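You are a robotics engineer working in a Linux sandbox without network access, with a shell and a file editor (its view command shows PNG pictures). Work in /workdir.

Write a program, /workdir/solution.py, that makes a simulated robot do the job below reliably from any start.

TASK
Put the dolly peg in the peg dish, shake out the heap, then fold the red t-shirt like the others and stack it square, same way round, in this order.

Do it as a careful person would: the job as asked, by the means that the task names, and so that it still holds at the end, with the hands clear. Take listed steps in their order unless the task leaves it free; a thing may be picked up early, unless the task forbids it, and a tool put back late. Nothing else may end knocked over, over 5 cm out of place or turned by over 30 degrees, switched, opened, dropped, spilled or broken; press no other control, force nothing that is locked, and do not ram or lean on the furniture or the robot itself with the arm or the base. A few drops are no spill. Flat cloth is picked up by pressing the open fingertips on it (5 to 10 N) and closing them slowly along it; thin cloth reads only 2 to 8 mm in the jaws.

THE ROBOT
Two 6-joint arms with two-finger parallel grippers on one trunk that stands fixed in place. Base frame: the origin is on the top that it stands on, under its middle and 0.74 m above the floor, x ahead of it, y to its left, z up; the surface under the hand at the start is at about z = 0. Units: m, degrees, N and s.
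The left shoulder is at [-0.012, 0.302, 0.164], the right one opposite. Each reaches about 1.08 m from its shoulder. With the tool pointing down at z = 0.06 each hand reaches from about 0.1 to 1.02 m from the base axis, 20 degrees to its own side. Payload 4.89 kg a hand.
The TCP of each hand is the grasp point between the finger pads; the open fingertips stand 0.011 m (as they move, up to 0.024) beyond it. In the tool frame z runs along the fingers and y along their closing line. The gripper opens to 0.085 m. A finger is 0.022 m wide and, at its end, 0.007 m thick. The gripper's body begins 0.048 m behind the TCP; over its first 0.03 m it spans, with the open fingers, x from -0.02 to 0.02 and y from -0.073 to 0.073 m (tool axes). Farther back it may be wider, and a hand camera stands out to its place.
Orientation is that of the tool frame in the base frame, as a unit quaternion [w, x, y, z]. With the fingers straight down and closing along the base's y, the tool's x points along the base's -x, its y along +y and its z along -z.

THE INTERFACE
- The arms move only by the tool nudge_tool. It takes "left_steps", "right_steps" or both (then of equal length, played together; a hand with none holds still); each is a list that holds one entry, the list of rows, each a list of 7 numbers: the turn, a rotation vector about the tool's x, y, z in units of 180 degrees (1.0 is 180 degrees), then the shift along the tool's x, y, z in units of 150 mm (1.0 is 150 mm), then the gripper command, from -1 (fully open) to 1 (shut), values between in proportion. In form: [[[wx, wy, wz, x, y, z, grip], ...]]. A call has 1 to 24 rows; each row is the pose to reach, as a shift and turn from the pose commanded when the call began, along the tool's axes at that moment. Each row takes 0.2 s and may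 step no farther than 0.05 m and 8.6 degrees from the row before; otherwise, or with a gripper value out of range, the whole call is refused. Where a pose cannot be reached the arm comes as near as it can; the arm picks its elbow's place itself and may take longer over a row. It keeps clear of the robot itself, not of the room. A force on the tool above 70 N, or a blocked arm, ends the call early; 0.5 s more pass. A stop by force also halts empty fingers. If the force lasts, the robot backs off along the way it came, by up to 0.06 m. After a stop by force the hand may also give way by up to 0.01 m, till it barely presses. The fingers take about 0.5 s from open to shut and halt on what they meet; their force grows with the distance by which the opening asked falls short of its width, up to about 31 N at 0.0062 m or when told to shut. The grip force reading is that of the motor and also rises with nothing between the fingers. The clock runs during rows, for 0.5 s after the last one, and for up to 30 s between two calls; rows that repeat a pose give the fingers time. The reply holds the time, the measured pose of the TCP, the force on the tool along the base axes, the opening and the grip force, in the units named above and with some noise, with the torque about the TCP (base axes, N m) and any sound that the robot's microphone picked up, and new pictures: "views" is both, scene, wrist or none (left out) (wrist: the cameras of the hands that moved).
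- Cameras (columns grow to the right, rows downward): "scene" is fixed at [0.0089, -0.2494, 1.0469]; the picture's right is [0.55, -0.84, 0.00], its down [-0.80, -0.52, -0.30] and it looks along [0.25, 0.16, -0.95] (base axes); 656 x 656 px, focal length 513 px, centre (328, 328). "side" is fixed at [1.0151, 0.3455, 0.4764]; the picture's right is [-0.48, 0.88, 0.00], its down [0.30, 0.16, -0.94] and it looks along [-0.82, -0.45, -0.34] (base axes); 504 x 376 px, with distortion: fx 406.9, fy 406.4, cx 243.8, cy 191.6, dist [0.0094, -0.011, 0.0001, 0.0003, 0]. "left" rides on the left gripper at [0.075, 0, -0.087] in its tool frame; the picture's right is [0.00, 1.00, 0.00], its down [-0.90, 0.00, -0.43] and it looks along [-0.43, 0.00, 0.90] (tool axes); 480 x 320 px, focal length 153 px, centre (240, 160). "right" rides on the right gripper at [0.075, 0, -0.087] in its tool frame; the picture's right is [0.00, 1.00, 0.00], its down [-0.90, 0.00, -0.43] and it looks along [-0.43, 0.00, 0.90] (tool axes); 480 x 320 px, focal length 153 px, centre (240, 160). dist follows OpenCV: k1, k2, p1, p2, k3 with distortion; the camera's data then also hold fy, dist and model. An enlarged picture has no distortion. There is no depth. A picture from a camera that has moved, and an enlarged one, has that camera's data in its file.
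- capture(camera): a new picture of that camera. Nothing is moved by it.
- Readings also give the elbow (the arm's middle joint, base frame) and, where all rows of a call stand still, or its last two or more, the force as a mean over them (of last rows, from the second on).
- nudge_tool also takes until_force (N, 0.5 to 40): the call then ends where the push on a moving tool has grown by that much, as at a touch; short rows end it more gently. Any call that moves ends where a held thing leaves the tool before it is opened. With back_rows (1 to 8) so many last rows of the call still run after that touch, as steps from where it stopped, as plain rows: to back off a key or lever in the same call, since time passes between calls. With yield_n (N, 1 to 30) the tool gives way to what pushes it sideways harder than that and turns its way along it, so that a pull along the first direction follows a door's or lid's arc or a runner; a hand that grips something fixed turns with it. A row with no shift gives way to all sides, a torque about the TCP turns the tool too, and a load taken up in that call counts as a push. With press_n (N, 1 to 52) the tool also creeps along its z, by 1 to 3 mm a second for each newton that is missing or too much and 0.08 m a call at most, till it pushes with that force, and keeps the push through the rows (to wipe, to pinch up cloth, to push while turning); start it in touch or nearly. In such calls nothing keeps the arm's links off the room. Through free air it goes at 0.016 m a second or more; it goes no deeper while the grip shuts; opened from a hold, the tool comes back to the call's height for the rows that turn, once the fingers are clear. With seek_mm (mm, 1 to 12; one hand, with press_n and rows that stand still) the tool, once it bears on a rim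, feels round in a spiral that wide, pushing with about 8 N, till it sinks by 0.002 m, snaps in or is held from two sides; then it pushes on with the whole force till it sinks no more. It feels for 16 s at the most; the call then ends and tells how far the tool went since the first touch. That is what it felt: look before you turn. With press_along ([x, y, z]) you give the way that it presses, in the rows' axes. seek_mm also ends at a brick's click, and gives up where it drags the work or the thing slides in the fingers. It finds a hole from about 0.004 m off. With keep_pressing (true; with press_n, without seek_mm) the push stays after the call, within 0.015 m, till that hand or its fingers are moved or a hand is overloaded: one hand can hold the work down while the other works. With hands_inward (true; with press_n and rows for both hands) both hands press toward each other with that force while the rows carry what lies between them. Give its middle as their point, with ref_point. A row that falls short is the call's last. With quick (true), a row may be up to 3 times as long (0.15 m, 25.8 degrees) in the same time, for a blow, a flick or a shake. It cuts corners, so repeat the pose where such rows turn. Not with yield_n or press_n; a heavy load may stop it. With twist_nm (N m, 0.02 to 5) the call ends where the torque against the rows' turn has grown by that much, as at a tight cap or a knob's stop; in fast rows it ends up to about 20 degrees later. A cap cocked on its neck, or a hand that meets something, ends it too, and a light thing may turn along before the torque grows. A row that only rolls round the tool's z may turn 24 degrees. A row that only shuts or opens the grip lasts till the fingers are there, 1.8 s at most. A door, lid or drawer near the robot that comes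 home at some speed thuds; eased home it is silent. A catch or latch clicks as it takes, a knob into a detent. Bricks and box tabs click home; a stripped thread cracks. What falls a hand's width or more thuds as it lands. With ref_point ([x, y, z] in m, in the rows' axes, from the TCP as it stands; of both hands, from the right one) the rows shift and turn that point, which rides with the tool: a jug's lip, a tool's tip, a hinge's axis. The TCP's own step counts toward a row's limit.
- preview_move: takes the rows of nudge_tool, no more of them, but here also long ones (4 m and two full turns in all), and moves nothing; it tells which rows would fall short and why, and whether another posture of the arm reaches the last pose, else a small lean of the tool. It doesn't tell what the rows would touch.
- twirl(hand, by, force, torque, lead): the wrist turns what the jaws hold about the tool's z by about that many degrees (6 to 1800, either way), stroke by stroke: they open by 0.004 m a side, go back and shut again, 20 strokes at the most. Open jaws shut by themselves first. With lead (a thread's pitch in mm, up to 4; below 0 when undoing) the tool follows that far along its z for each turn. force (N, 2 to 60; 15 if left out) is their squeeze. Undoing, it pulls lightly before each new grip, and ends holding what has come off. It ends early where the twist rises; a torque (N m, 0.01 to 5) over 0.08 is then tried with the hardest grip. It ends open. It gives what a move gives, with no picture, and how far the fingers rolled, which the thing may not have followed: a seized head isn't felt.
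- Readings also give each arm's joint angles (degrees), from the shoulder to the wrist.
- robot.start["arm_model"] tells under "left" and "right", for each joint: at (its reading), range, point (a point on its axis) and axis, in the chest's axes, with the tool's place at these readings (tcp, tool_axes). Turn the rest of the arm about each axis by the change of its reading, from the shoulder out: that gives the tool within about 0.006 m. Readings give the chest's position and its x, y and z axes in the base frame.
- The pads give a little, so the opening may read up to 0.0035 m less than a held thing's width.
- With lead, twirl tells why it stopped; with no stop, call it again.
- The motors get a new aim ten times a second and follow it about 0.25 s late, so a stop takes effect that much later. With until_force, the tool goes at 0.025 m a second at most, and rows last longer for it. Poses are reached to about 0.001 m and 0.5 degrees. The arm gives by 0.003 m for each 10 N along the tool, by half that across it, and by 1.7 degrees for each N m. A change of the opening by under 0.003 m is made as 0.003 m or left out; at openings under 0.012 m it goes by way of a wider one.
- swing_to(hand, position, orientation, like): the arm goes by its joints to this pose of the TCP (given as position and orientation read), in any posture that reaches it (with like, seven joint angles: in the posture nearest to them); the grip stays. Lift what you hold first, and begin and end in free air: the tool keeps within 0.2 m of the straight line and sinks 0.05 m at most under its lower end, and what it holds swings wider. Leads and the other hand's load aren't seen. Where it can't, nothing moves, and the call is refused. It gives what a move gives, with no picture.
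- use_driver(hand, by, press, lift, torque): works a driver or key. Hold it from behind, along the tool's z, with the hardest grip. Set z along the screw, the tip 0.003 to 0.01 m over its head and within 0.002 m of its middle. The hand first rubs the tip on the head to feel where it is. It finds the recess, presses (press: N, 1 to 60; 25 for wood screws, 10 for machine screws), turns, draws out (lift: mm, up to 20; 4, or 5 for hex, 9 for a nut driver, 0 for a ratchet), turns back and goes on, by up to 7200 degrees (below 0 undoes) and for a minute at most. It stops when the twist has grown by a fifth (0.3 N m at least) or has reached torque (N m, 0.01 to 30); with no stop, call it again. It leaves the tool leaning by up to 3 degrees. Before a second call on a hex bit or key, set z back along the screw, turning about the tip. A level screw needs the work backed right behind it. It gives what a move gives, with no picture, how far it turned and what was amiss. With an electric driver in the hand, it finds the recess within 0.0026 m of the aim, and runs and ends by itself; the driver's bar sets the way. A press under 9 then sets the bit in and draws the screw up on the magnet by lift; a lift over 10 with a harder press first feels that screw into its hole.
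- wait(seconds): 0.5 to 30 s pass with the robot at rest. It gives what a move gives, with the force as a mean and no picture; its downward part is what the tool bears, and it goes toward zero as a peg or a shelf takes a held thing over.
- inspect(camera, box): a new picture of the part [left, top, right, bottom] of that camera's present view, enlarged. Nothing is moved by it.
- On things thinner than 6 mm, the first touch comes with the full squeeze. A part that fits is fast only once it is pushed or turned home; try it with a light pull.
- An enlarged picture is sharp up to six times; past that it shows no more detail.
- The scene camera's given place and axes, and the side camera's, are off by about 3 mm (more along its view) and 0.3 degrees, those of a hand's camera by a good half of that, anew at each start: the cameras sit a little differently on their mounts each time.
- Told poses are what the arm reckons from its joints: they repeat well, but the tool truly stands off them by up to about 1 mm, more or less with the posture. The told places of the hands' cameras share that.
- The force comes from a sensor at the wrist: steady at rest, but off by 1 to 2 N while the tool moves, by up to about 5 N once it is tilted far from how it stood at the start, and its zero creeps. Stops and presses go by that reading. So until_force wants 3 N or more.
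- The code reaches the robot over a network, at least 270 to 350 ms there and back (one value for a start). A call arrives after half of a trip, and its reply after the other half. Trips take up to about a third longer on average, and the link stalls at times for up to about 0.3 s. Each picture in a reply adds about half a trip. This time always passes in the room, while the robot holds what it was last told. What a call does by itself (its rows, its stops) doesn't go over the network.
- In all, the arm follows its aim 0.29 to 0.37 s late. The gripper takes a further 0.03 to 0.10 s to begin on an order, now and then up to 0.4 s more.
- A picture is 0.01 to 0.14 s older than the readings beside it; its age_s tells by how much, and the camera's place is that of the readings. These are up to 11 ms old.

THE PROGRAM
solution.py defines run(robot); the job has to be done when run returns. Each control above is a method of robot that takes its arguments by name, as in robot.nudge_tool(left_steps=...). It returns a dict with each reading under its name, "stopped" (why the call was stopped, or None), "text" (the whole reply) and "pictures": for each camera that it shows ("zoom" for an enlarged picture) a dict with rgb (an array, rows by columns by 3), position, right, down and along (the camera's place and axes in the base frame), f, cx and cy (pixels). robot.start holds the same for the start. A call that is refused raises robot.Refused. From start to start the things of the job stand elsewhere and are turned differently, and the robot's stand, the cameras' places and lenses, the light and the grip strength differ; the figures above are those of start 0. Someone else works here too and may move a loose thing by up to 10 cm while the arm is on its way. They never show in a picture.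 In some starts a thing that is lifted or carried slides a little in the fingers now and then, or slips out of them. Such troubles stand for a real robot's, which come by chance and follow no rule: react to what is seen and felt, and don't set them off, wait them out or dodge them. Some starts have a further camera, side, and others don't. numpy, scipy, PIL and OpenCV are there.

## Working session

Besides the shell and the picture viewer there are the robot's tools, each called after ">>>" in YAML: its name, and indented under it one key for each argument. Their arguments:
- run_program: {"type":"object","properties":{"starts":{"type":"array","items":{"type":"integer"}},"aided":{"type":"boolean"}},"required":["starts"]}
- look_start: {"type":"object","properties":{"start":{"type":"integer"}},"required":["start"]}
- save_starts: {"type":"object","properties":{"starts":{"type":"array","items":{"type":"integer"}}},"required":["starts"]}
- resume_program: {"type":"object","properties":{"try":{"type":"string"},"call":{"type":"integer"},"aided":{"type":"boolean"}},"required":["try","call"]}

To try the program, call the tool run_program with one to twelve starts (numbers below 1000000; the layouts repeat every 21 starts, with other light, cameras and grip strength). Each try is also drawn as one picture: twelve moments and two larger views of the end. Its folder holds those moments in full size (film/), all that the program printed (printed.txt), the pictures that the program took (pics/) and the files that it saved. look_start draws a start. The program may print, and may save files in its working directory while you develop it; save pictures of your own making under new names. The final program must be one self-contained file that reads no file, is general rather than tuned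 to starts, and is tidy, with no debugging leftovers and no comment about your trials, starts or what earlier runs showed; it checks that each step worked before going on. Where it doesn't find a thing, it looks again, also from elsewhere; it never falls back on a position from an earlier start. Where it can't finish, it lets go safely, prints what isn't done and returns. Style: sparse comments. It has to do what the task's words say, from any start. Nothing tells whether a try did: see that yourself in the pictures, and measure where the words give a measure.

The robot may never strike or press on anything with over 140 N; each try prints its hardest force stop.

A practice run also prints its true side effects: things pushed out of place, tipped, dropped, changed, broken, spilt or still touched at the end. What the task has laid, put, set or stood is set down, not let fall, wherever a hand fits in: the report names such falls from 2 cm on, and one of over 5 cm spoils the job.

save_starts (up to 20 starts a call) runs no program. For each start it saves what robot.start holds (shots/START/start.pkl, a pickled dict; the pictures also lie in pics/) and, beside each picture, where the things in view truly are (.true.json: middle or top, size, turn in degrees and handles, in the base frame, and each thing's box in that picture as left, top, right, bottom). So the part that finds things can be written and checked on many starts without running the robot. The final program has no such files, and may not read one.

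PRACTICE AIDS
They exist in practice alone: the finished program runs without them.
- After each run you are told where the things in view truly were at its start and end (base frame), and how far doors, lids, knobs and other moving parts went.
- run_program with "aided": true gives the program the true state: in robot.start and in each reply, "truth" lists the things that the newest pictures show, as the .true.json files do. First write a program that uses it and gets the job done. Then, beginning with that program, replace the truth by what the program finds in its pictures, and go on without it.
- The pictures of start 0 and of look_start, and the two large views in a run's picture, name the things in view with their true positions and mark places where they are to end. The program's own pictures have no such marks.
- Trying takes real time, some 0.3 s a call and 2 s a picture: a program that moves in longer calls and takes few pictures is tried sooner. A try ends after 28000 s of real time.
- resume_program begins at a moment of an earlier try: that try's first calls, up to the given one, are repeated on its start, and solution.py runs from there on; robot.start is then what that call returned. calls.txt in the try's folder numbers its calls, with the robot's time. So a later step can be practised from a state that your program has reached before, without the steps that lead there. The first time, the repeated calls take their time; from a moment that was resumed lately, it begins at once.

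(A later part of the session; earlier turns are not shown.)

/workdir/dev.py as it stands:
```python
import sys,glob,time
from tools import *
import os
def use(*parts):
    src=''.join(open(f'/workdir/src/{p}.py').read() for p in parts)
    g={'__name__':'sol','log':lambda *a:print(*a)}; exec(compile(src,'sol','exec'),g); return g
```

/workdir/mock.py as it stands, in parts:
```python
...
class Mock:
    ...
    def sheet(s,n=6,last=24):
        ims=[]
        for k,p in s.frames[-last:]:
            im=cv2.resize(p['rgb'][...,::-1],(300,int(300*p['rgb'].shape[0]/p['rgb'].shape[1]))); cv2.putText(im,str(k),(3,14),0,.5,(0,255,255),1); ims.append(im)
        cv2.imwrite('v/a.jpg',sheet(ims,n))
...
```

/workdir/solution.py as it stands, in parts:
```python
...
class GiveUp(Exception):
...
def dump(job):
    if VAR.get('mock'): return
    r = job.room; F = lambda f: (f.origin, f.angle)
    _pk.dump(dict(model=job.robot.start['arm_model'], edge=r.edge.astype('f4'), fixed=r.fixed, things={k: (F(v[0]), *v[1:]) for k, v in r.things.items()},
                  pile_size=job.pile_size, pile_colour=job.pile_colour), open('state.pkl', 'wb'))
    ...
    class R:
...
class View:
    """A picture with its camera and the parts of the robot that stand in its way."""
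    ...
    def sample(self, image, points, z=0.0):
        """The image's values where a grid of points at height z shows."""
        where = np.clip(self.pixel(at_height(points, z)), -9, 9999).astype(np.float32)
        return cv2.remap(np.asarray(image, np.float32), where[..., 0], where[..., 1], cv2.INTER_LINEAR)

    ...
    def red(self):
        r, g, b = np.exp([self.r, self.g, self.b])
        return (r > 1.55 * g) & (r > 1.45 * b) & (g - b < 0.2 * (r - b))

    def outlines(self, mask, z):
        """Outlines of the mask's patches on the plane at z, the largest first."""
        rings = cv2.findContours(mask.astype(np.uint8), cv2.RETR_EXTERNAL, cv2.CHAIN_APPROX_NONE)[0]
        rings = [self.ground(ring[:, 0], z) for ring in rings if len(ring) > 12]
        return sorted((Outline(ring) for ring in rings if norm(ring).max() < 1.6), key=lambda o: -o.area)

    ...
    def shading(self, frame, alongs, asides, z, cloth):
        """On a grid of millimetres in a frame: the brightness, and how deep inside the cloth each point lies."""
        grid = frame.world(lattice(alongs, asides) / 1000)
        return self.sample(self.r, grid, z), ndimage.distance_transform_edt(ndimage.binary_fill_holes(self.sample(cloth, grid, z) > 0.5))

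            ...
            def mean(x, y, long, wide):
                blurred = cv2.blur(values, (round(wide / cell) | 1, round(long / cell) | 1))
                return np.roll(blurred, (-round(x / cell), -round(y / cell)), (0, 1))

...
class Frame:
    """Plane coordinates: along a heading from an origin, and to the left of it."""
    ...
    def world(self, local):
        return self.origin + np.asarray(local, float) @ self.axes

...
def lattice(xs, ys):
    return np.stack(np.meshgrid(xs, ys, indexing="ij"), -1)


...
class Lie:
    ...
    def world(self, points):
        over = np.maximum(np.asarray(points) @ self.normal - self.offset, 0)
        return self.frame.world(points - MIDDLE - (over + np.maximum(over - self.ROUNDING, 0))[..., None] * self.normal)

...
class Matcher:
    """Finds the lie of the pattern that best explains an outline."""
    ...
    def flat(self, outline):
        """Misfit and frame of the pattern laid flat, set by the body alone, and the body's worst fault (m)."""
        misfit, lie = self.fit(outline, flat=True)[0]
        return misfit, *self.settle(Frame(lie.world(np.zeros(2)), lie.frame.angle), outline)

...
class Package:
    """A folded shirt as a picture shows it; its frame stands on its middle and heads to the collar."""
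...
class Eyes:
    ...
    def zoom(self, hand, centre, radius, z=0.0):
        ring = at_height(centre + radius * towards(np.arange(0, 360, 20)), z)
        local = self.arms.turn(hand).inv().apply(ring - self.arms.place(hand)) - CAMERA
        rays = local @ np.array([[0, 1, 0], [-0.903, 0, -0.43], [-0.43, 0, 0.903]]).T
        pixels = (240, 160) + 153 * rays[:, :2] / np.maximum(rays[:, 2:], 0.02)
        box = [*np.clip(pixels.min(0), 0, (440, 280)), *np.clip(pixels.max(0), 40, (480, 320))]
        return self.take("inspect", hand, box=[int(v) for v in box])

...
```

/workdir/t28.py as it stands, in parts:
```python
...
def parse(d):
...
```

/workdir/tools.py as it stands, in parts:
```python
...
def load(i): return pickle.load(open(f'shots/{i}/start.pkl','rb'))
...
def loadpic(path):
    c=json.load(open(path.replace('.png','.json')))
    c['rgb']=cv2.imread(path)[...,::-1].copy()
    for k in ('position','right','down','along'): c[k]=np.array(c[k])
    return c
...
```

View /workdir/v/a.jpg

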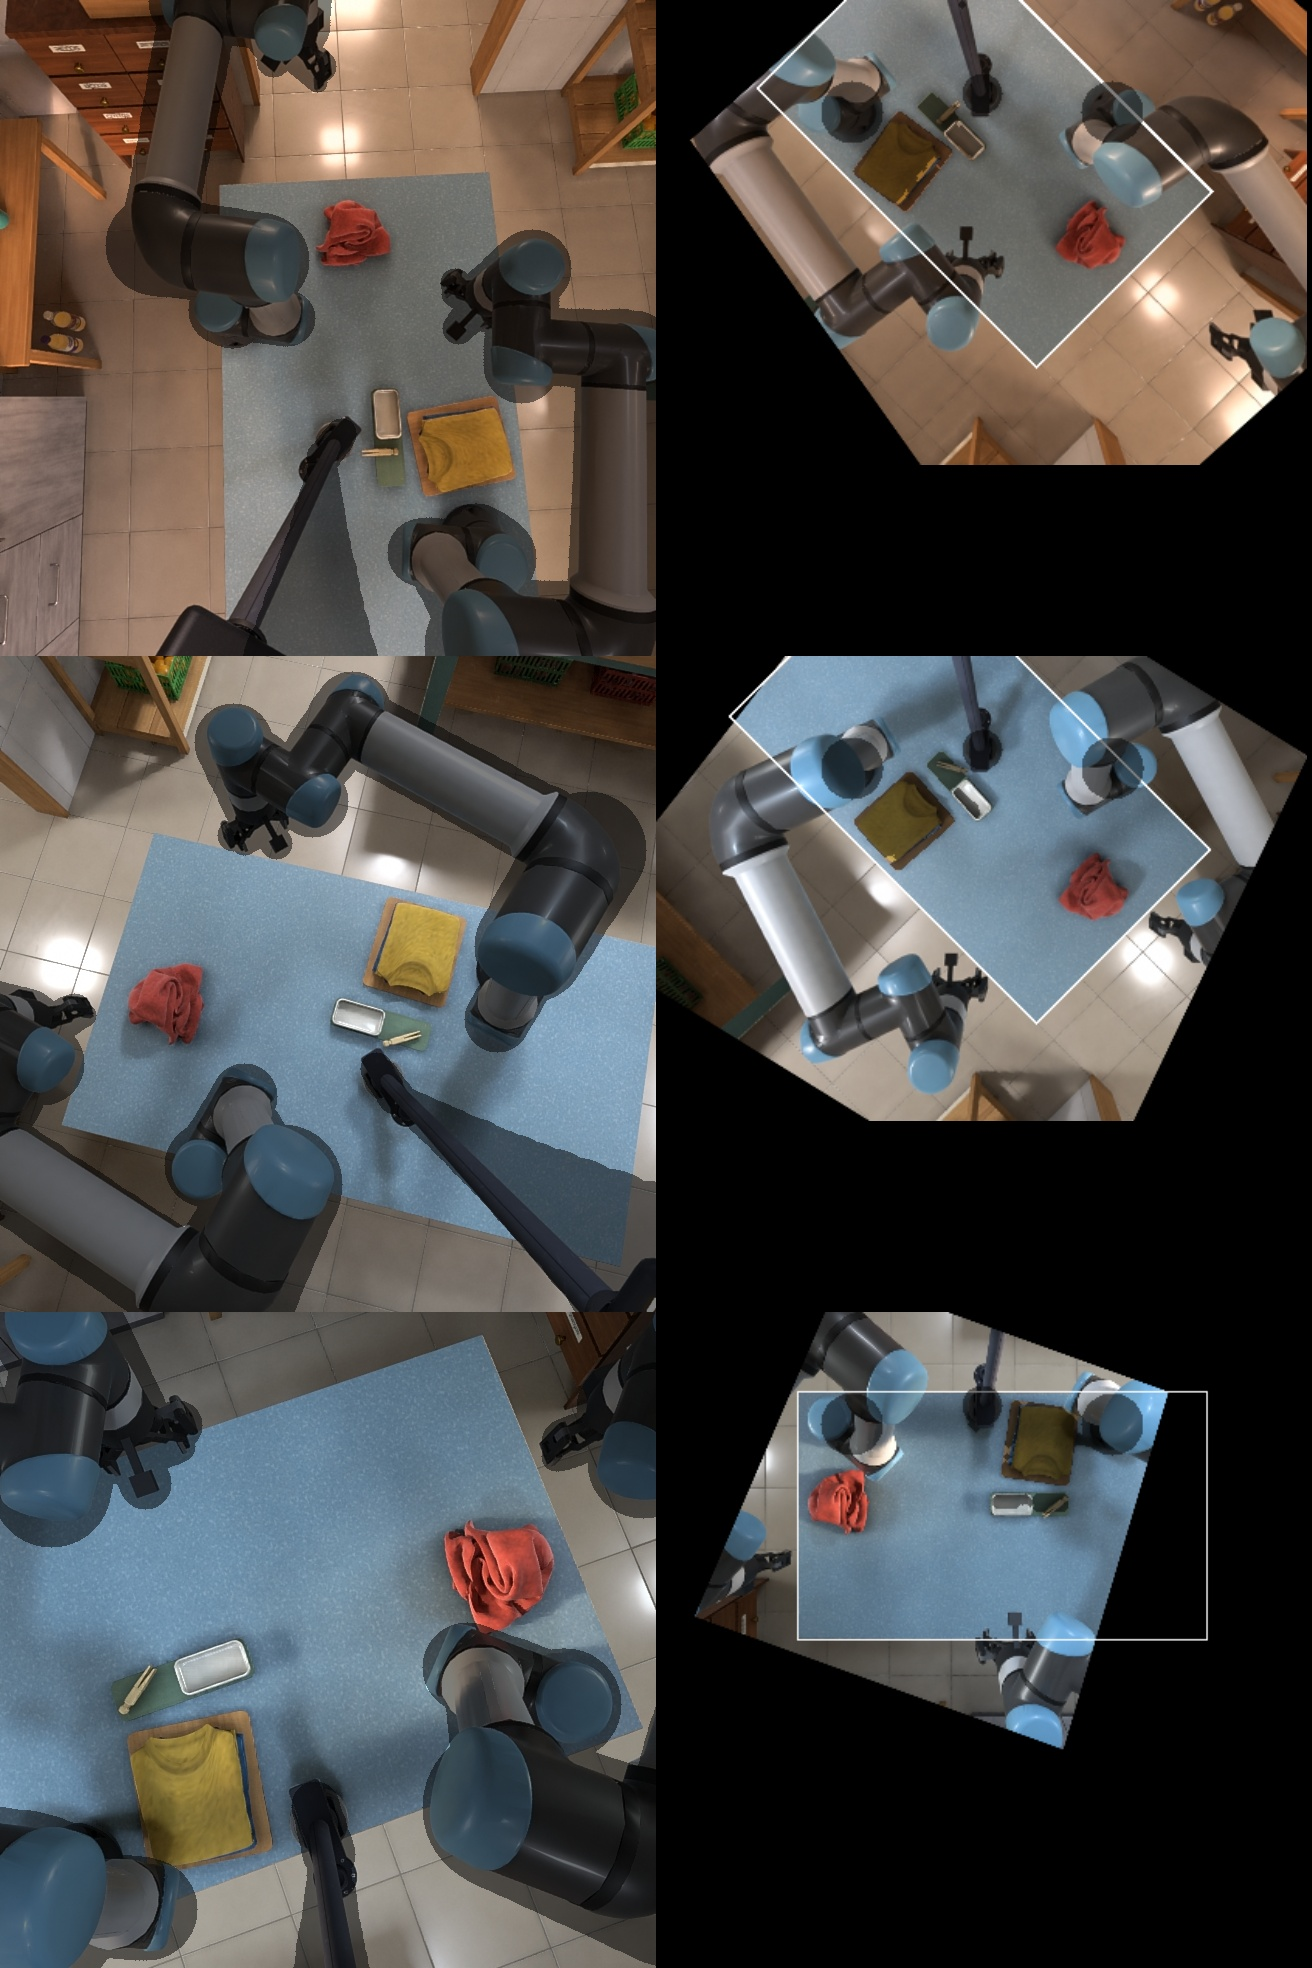

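```bash
cd /workdir && cat t20.py t21.py; grep -n "folded\|RESULT" runs/020_start100[35]/log.txt runs/020_start1011/log.txt | cut -c1-220
```

```text
from dev import *
import solution as S, re, pickle
S.VAR['print']=1
out=[]
for s in sys.argv[2].split(','):
    r=f'runs/{sys.argv[1]}_start{s}'
    fs=sorted(glob.glob(r+'/pics/*zoom.png')); B={}
    for f in fs:
        v=S.View(loadpic(f))
        if v.position[0]>0.9: continue
        for z in (0.018,0.068):
            os_=v.outlines(v.red(),z)
            if os_ and os_[0].area>0.02: B[f,z]=np.hstack(os_[0].box())
    L=open(r+'/log.txt').read().split('\n'); n=0
    for i,l in enumerate(L):
        if not l.startswith('folded'): continue
        j=i-1
        while not L[j].startswith('see'): j-=1
        m=re.search(r', ([\d.]+)\)\]',L[j]); top=float(m.group(1)) if m else 0
        box=np.array([float(x) for x in re.search(r'\[(.*?)\]',L[j]).group(1).split()])
        p=np.array([float(x) for x in re.search(r'\[(.*?)\] (-?\d+)',l).group(1).split()]+[float(re.search(r'\] (-?\d+)',l).group(1))])
        f,z=min(B,key=lambda k:np.abs(B[k]-box)[[0,1,3,4]].sum()+1e-3*abs(B[k][2]-box[2]))
        out.append(dict(s=s,n=n,pile=int(z>0.03),top=top,p=p,f=f,f2=fs[min(fs.index(f)+1,len(fs)-1)],line=l)); n+=1
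pickle.dump(out,open('v/pk.pkl','wb')); print(len(out))
from dev import *
import pickle
from scipy import ndimage
G=use('a_head','b_arms','c_view','d_shirt'); globals().update({k:G[k] for k in ('View','Frame','Package','lattice')})
D=pickle.load(open('v/pk.pkl','rb')); R=[]
for d in D:
    if d['pile']!=int(sys.argv[1]): continue
    v=View(loadpic(d['f'])); z=0.068 if d['pile'] else 0.018
    P=Package(v,v.outlines(v.red(),z)[0],d['p'][2],z+0.007)
    g=P.frame.world(lattice(np.arange(0.15,-0.15,-0.001),np.arange(0.13,-0.13,-0.001)))
    im=np.uint8(np.clip(v.sample(v.rgb[...,::-1],g,z+0.007)*1.3,0,255))
    cv2.putText(im,'%s.%d  %d x %d'%(d['s'],d['n'],*(P.size*1000)),(3,14),0,.5,(255,255,255),1)
    cv2.putText(im,'c%.0f n%.0f %+.0f j%.0f f%.0f'%(P.creases*1000,P.collar*1000,P.collar_aside*1000,P.jut*1000,P.fill*100),(3,294),0,.6,(0,255,255),2)
    cv2.circle(im,(int(130-P.collar_aside*1000),110),2,(0,255,0),-1)
    R.append((P.creases,d['top'],im))

cv2.imwrite('v/a.jpg',sheet([r[2] for r in R],6),[1,88])
runs/020_start1003/log.txt:87:folded [0.442 0.123] 244 size [0.214 0.188] fill 0.88 jut 0.005 collar 0.021 0.021 creases 0.024 [0.42 0.18 0.41 0.51 0.47]
runs/020_start1003/log.txt:94:folded [ 0.584 -0.221] 189 size [0.213 0.192] fill 0.89 jut 0.005 collar 0.020 -0.027 creases 0.019 [0.7  0.18 0.91 0.41 0.39 0.65 1.68 1.44 0.  ]
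runs/020_start1003/log.txt:95:RESULT [ 0.003 -0.016] -1 [-0.015  0.004] fault 1.68
runs/020_start1003/log.txt:194:folded [0.459 0.089] 250 size [0.22  0.201] fill 0.79 jut 0.016 collar 0.063 0.005 creases 0.037 [0.16 0.8  1.22 1.62 0.71]
runs/020_start1003/log.txt:305:    folded = self.fold(*self.shake_out(), ease)
runs/020_start1005/log.txt:171:folded [0.371 0.17 ] 250 size [0.214 0.187] fill 0.88 jut 0.005 collar 0.025 -0.003 creases 0.030 [0.48 0.03 0.39 0.54 0.58]
runs/020_start1005/log.txt:178:folded [ 0.532 -0.163] 187 size [0.22  0.194] fill 0.86 jut 0.006 collar 0.023 0.005 creases 0.023 [0.48 0.13 0.32 0.54 0.85 0.75 1.6  0.26 0.  ]
runs/020_start1005/log.txt:179:RESULT [ 0.001 -0.005] -4 [-0.01   0.003] fault 1.60
runs/020_start1005/log.txt:314:    folded = self.fold(*self.shake_out(), ease)
runs/020_start1011/log.txt:71:folded [0.552 0.052] 285 size [0.224 0.193] fill 0.88 jut 0.005 collar 0.070 0.002 creases 0.027 [0.   0.39 0.41 0.46 0.51]
runs/020_start1011/log.txt:78:folded [0.548 0.051] 284 size [0.227 0.191] fill 0.88 jut 0.006 collar 0.071 0.003 creases 0.029 [0.11 0.25 0.43 0.51 0.55]
runs/020_start1011/log.txt:85:folded [ 0.602 -0.262] 175 size [0.221 0.2  ] fill 0.91 jut 0.003 collar 0.047 0.007 creases 0.020 [0.46 0.44 0.52 0.26 0.16 0.67 1.03 0.35 0.  ]
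runs/020_start1011/log.txt:86:RESULT [-0.001 -0.003] -5 [-0.01   0.009] fault 1.03
runs/020_start1011/log.txt:210:folded [0.436 0.098] 248 size [0.226 0.187] fill 0.91 jut 0.004 collar 0.052 0.013 creases 0.039 [0.02 0.07 0.33 0.16 0.75]
runs/020_start1011/log.txt:217:folded [ 0.596 -0.264] 180 size [0.23  0.192] fill 0.90 jut 0.003 collar 0.055 0.006 creases 0.017 [0.03 0.04 0.24 0.24 0.22 0.58 0.84 0.32 0.  ]
runs/020_start1011/log.txt:218:RESULT [ 0.005 -0.001] 0 [-0.001  0.001] fault 0.84
```

```bash
cd /workdir && python3 t20.py 020 $(seq -s, 1000 1011) && cp v/pk.pkl v/pk020.pkl && python3 t21.py 1
```

```text
38
```

View /workdir/v/a.jpg

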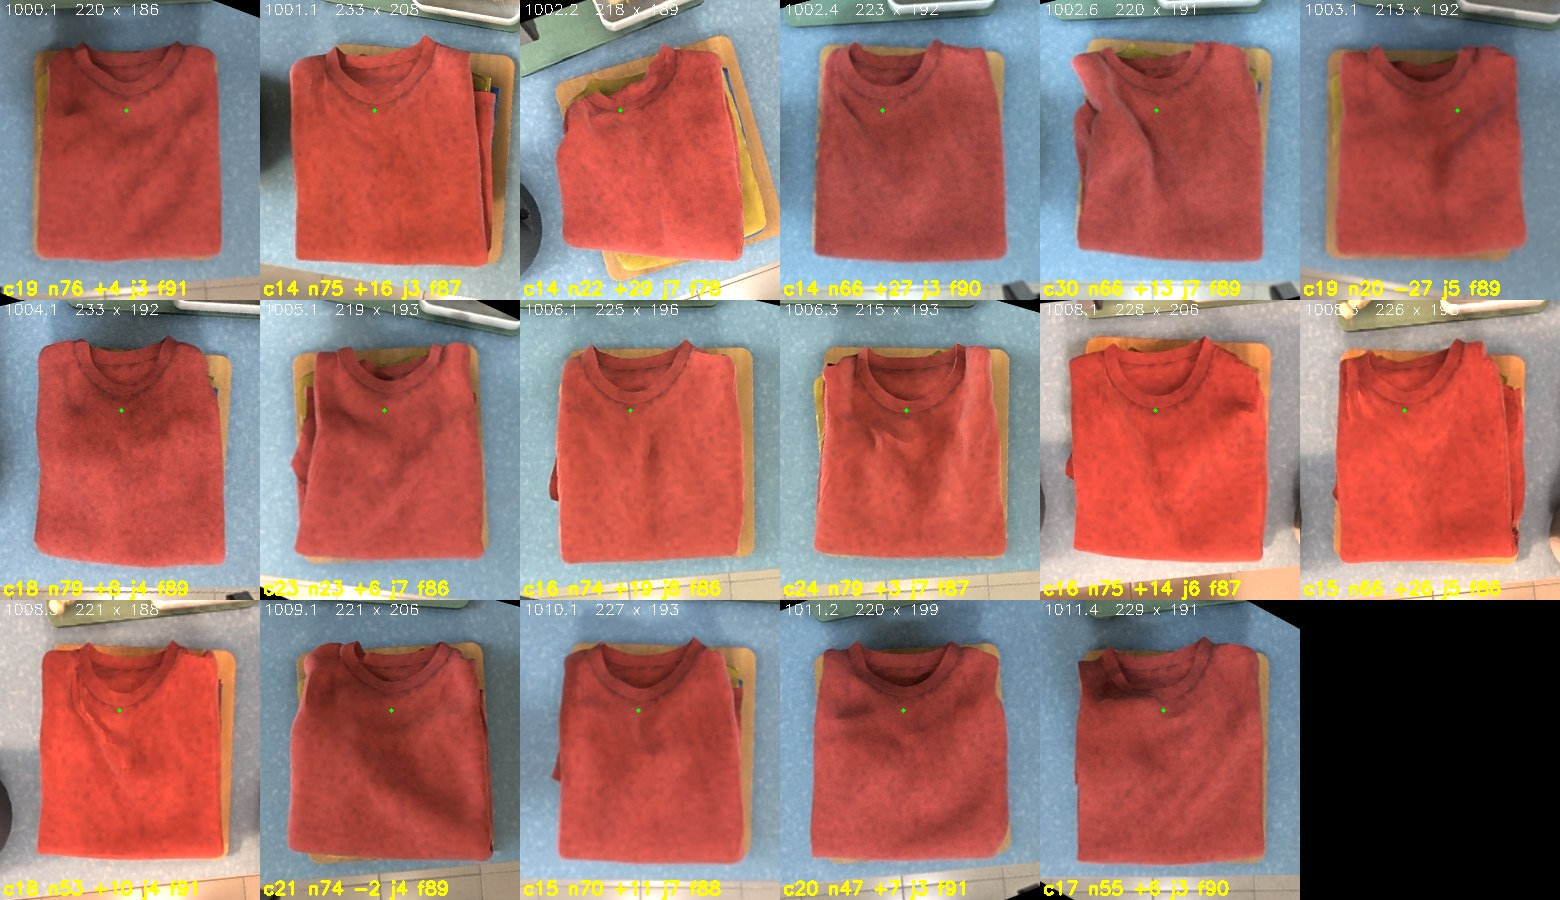

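```bash
cd /workdir && cat t28.py; cat dev.py | head -40; grep -h -A1 "neckline" runs/019_start*/log.txt runs/020_start*/log.txt | grep neckline | awk '{printf "%.2f\n",$2}' | sort | uniq -c
```

```text
import re,sys,glob,numpy as np
def parse(d):
    steps=[]
    for l in open(d+'/log.txt').read().split('\n'):
        if l.startswith('see'):
            m=re.search(r'see (\d+) \[(.*?)\] ([\d.]+)',l); steps.append(dict(d=d[5:],t=int(m[1]),box=[float(x) for x in m[2].split()],a=float(m[3]),act=[],F=9,e=9,face=0,L=[]))
        elif steps:
            s=steps[-1]; s['L'].append(l)
            if l.startswith('   fit'): w=l.split(); s.update(fit=float(w[1]),F=float(w[3]),e=float(w[5]),lie=[float(x) for x in re.search(r'\[(.*?)\]',l)[1].split()])
            elif l.startswith('lay'):
                m=re.search(r'lay \[(.*?)\] (-?\d+) ([\d.]+) -> \[(.*?)\] ([\d.]+) (-?\d) (-?\d+)',l)
                s.update(mid=[float(x) for x in m[1].split()],l0=float(m[2]),w=float(m[3]),site=[float(x) for x in m[4].split()],ang=float(m[5]),order=int(m[6]),l1=float(m[7]))
            elif l.startswith('REACH'): m=re.search(r'\[(.*?)\] face (-?\d)',l); s.update(reach=[float(x) for x in m[1].split()],face=int(m[2]))
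            elif l.startswith('trail'): s['p']=[float(x) for x in re.search(r'\[(.*?)\]',l)[1].split()]; s['act'].append('trail')
            elif 'DROPPED' in l: s['act'].append('D')
            elif l and not l.startswith(' '): s['act'].append(l.split()[0])
    return steps
if __name__=='__main__':
  R=[]
  for d in sorted(glob.glob('runs/019_start*')+glob.glob('runs/020_start*')):
    S=parse(d)
    for a,b in zip(S,S[1:]):
        if 'facing' in a['act'] and 'w' in a and 'D' not in a['act']:
            kept=1 if np.sin(np.radians(a['l0']-a['lie'][2]))>0 else -1
            turn=a['l1']-a['l0']
            R.append((kept!=a['order'],a['w'],turn,b['F'],b['e'],min(b.get('reach',[0])),a['order'],a['face'],b['face'],kept))
  R=np.array(R,float)
  for flip in (0,1):
    for lo,hi in ((0,0.275),(0.275,0.298),(0.298,0.34)):
      for o in (1,-1):
        r=R[(R[:,0]==flip)&(R[:,1]>=lo)&(R[:,1]<hi)&(R[:,6]==o)]
        if len(r): print('flip',flip,'w',lo,hi,'order',o,'n',len(r),'e<.02 %.2f  e>.04 %.2f'%((r[:,4]<0.02).mean(),(r[:,4]>0.04).mean()),'reach %.3f'%np.median(r[:,5]),'face as planned %.2f'%np.mean((r[:,8]==r[:,7]*(1-2*flip))[r[:,8]!=0]))
  for r in R[R[:,4]>0.04]: print(r.round(3).tolist())
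import sys,glob,time
from tools import *
import os
def use(*parts):
    src=''.join(open(f'/workdir/src/{p}.py').read() for p in parts)
    g={'__name__':'sol','log':lambda *a:print(*a)}; exec(compile(src,'sol','exec'),g); return g
     58 0.02
     60 0.03
      5 0.04
      3 0.05
      4 0.06
     10 0.07
     43 0.08
      3 0.09
```

```bash
cd /workdir && cat > t34.py <<'E'
from dev import *
import solution as S, pickle
M=S.Matcher(); out=[]
for r in sorted(glob.glob('runs/020_start*')+glob.glob('runs/019_start*'))[int(sys.argv[1])::2]:
    fs=sorted(glob.glob(r+'/pics/*zoom.png'))
    for f,g in zip(fs,fs[1:]):
        if int(g.split('/')[-1][:-9])!=int(f.split('/')[-1][:-9])+1: continue
        v=S.View(loadpic(f)); o=v.outlines(v.red(),0.005)
        if not o or o[0].area<0.11: continue
        m,fr,e=M.flat(o[0])
        if m<0.18: out.append(dict(f=f,g=g,m=m,e=e,nape=(fr.world(S.NAPE),fr.angle)))
pickle.dump(out,open('v/nape%s.pkl'%sys.argv[1],'wb')); print(len(out))
E
(python3 t34.py 0 & python3 t34.py 1; wait)
cat > t35.py <<'E'
from dev import *
import solution as S, pickle, itertools
from scipy import ndimage
def neckline(self,nape,z,cloth,d1,d2):
        shade, depth = self.shading(nape, np.arange(-110, 45), np.arange(-75, 75), z, cloth)
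        shade = ndimage.gaussian_filter(shade, 0.8)
        lines = ndimage.maximum_filter(np.minimum(ndimage.grey_closing(shade, (7, 7)) - shade, 0.1) * (depth > d1), 2)
        aside, found = np.arange(-45, 45), []
        for bend, slope in itertools.product(np.arange(0.008, 0.0181, 0.002), np.arange(-0.3, 0.31, 0.075)):
            rows = np.round(bend * aside ** 2 + slope * aside).astype(int) + 10
            arcs = np.array([lines[row:row + 90, k:k + 60] for k, row in enumerate(rows)]) * (depth[10:100, 45:105] > d2)
            scores = np.sort(arcs.reshape(6, 15, *arcs.shape[1:]).mean(1), 0)[:3].mean(0).max(0)
            found.append((scores.max(), (scores.argmax() - 30 - slope / (2 * bend)) / 1000))
        return max(found)
P=[(18,35),(12,30),(10,27),(8,24)]
D=pickle.load(open('v/nape0.pkl','rb'))+pickle.load(open('v/nape1.pkl','rb')); R=[]
for d in D:
    v=S.View(loadpic(d['g'])); fr=S.Frame(*d['nape']); red=v.red()
    s=[neckline(v,fr,0.004,red,*p)[0] for p in P]
    g=fr.world(S.lattice(np.arange(0.04,-0.11,-0.001),np.arange(0.09,-0.09,-0.001)))
    im=np.uint8(np.clip(v.sample(v.rgb[...,::-1],g,0.004)*1.3,0,255))
    cv2.putText(im,' '.join('%.0f'%(x*1000) for x in s)+' e%.0f'%(d['e']*1000),(3,144),0,.5,(0,255,255),1)
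    R.append((s,d['e'],im))
R.sort(key=lambda r:r[0][2])
A=np.array([r[0] for r in R]); print(np.round(A[::6]*1000))
sel=[r[2] for r in R if 0.036<r[0][2] and r[0][0]<0.07]
cv2.imwrite('v/a.jpg',sheet(sel[:60],10))
for d in pickle.load(open('v/pk020.pkl','rb')):
    if not d['pile']: continue
    v=S.View(loadpic(d['f'])); K=S.Package(v,v.outlines(v.red(),0.068)[0],d['p'][2],0.075)
    print(d['s'],d['n'],[np.round(np.array(neckline(v,S.Frame(K.frame.world((K.size[0]/2-0.014,0)),K.frame.angle),0.075,v.red(),*p))*1000).tolist() for p in P])
E
python3 t35.py
```

```text
86
96
[[ 2.  3.  3.  3.]
 [22. 22. 22. 24.]
 [23. 23. 23. 24.]
 [23. 23. 23. 24.]
 [22. 23. 23. 25.]
 [24. 24. 24. 25.]
 [23. 24. 24. 24.]
 [24. 24. 24. 26.]
 [24. 25. 25. 25.]
 [25. 25. 25. 27.]
 [26. 26. 26. 26.]
 [25. 26. 26. 27.]
 [26. 26. 26. 27.]
 [26. 26. 26. 26.]
 [22. 22. 27. 28.]
 [24. 25. 27. 27.]
 [27. 27. 27. 27.]
 [25. 28. 28. 28.]
 [29. 29. 29. 29.]
 [32. 32. 32. 32.]
 [47. 47. 47. 47.]
 [56. 60. 65. 65.]
 [74. 74. 74. 76.]
 [76. 76. 76. 76.]
 [78. 78. 78. 78.]
 [78. 79. 79. 79.]
 [78. 80. 80. 80.]
 [80. 80. 80. 80.]
 [82. 82. 82. 82.]
 [84. 84. 84. 84.]
 [78. 96. 96. 96.]]
1000 1 [[76.0, 4.0], [77.0, 3.0], [77.0, 3.0], [77.0, 3.0]]
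1001 1 [[75.0, 16.0], [75.0, 16.0], [75.0, 16.0], [75.0, 16.0]]
1002 2 [[22.0, 29.0], [23.0, -26.0], [23.0, -26.0], [37.0, 30.0]]
1002 4 [[66.0, 27.0], [67.0, 27.0], [67.0, 27.0], [67.0, 27.0]]
1002 6 [[66.0, 13.0], [76.0, 14.0], [77.0, 13.0], [77.0, 12.0]]
1003 1 [[20.0, -27.0], [61.0, 6.0], [62.0, 6.0], [62.0, 6.0]]
1004 1 [[79.0, 8.0], [80.0, 8.0], [80.0, 8.0], [80.0, 8.0]]
1005 1 [[23.0, 6.0], [54.0, -0.0], [70.0, 0.0], [70.0, 0.0]]
1006 1 [[74.0, 19.0], [74.0, 19.0], [74.0, 19.0], [74.0, 19.0]]
1006 3 [[79.0, 3.0], [79.0, 3.0], [79.0, 3.0], [79.0, 3.0]]
1008 1 [[75.0, 14.0], [75.0, 14.0], [75.0, 14.0], [75.0, 14.0]]
1008 3 [[66.0, 26.0], [67.0, 26.0], [67.0, 26.0], [67.0, 26.0]]
1008 5 [[53.0, 10.0], [53.0, 10.0], [53.0, 10.0], [53.0, 10.0]]
1009 1 [[74.0, -2.0], [74.0, -2.0], [74.0, -2.0], [74.0, -2.0]]
1010 1 [[70.0, 11.0], [70.0, 11.0], [70.0, 11.0], [73.0, 8.0]]
1011 2 [[47.0, 7.0], [70.0, 7.0], [75.0, 8.0], [79.0, 9.0]]
1011 4 [[55.0, 6.0], [55.0, 34.0], [57.0, 13.0], [57.0, 13.0]]
```

View /workdir/v/a.jpg

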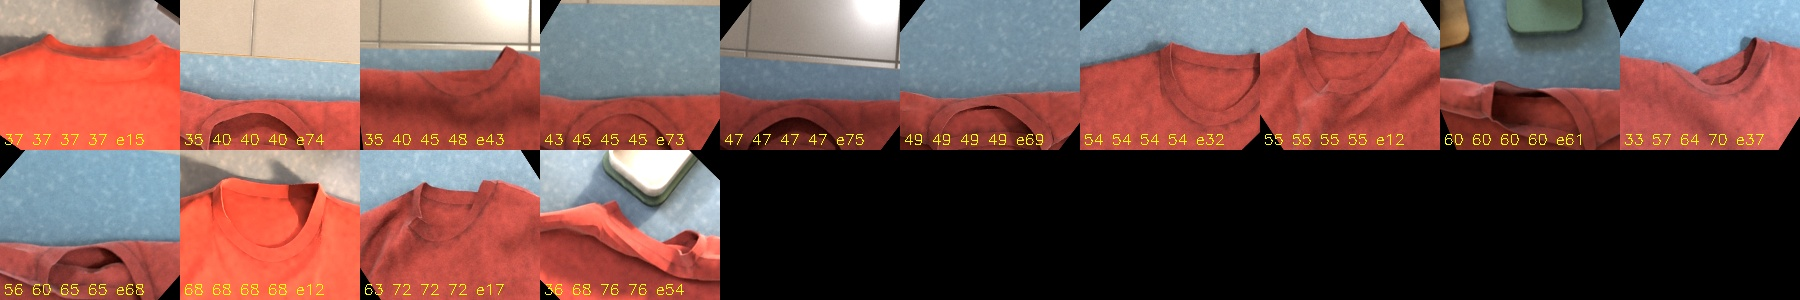

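```bash
cd /workdir && cat > t36.py <<'E'
from t28 import *
for d in sorted(glob.glob('runs/019_start*')+glob.glob('runs/020_start*')):
    S=parse(d)
    for i,a in enumerate(S):
        if a['F']<0.18 and a['e']>0.03 and a['act']:
            def t(s): return '%s%s(%d,%d,%+d)'%('D'*('D' in s['act']),[x for x in s['act'] if x!='D'][:1],s['F']*100,s['e']*1000,s['face'])
            print(a['d'],a['t'],(S[i-1]['act'] or ['-'])[0],'|',' '.join(t(s) for s in S[i:i+4]).replace("['",'').replace("']",''))
E
python3 t36.py
```

```text
019_start22 596 shoulder | facing(17,47,+1) hem(25,88,+0) facing(4,6,+1) [](5,15,-1)
019_start25 343 facing | facing(13,37,-1) [](4,12,-1) fold(900,9000,+0) [](900,9000,+0)
019_start25 710 facing | hem(17,75,-1) facing(4,7,+1) fold(5,15,-1) fold(900,9000,+0)
019_start26 807 facing | facing(13,52,+1) facing(4,11,+1) facing(7,16,-1) [](4,4,-1)
019_start28 1113 facing | trail(17,60,+1) ends(117,135,+0) shoulder(77,121,+0) facing(5,13,-1)
019_start30 202 facing | hem(16,62,+1) facing(7,12,-1) fold(4,7,-1) fold(900,9000,+0)
019_start30 596 shoulder | facing(13,37,-1) facing(11,18,+1) facing(7,25,-1) [](4,11,-1)
019_start31 985 shoulder | facing(13,31,-1) facing(8,21,-1) [](6,15,-1) fold(900,9000,+0)
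019_start36 698 facing | facing(16,73,-1) facing(10,53,+1) hem(8,43,-1) [](2,5,-1)
019_start36 731 facing | facing(10,53,+1) hem(8,43,-1) [](2,5,-1) fold(900,9000,+0)
019_start36 763 facing | hem(8,43,-1) [](2,5,-1) fold(900,9000,+0) [](900,9000,+0)
019_start36 1160 facing | facing(9,32,-1) fold(5,12,-1) fold(900,9000,+0) strip(900,9000,+0)
020_start1001 197 shoulder | facing(11,38,+1) fold(4,10,-1) fold(900,9000,+0) strip(900,9000,+0)
020_start1002 1149 facing | hem(17,74,-1) facing(8,7,+1) hem(20,77,+0) facing(3,13,+1)
020_start1003 224 facing | facing(14,59,+1) facing(4,15,+1) fold(4,15,-1) fold(900,9000,+0)
020_start1005 714 facing | hem(15,69,-1) facing(12,37,+1) fold(6,21,-1) fold(900,9000,+0)
020_start1005 747 hem | facing(12,37,+1) fold(6,21,-1) fold(900,9000,+0) strip(900,9000,+0)
020_start1005 1272 shoulder | facing(11,32,-1) fold(5,11,-1) fold(900,9000,+0) Dstrip(900,9000,+0)
020_start1006 877 shoulder | facing(17,31,-1) facing(13,29,-1) facing(11,26,-1) facing(10,26,-1)
020_start1007 794 hem | hem(12,32,-1) hem(11,12,+1) facing(9,10,+1) ends(140,130,+0)
020_start1008 199 facing | facing(14,54,-1) facing(7,15,-1) facing(7,12,-1) fold(4,10,-1)
020_start1009 229 facing | facing(15,61,+1) facing(4,12,+1) fold(5,14,-1) fold(900,9000,+0)
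020_start1010 180 shoulder | facing(14,33,-1) facing(5,9,-1) fold(4,7,-1) fold(900,9000,+0)
```

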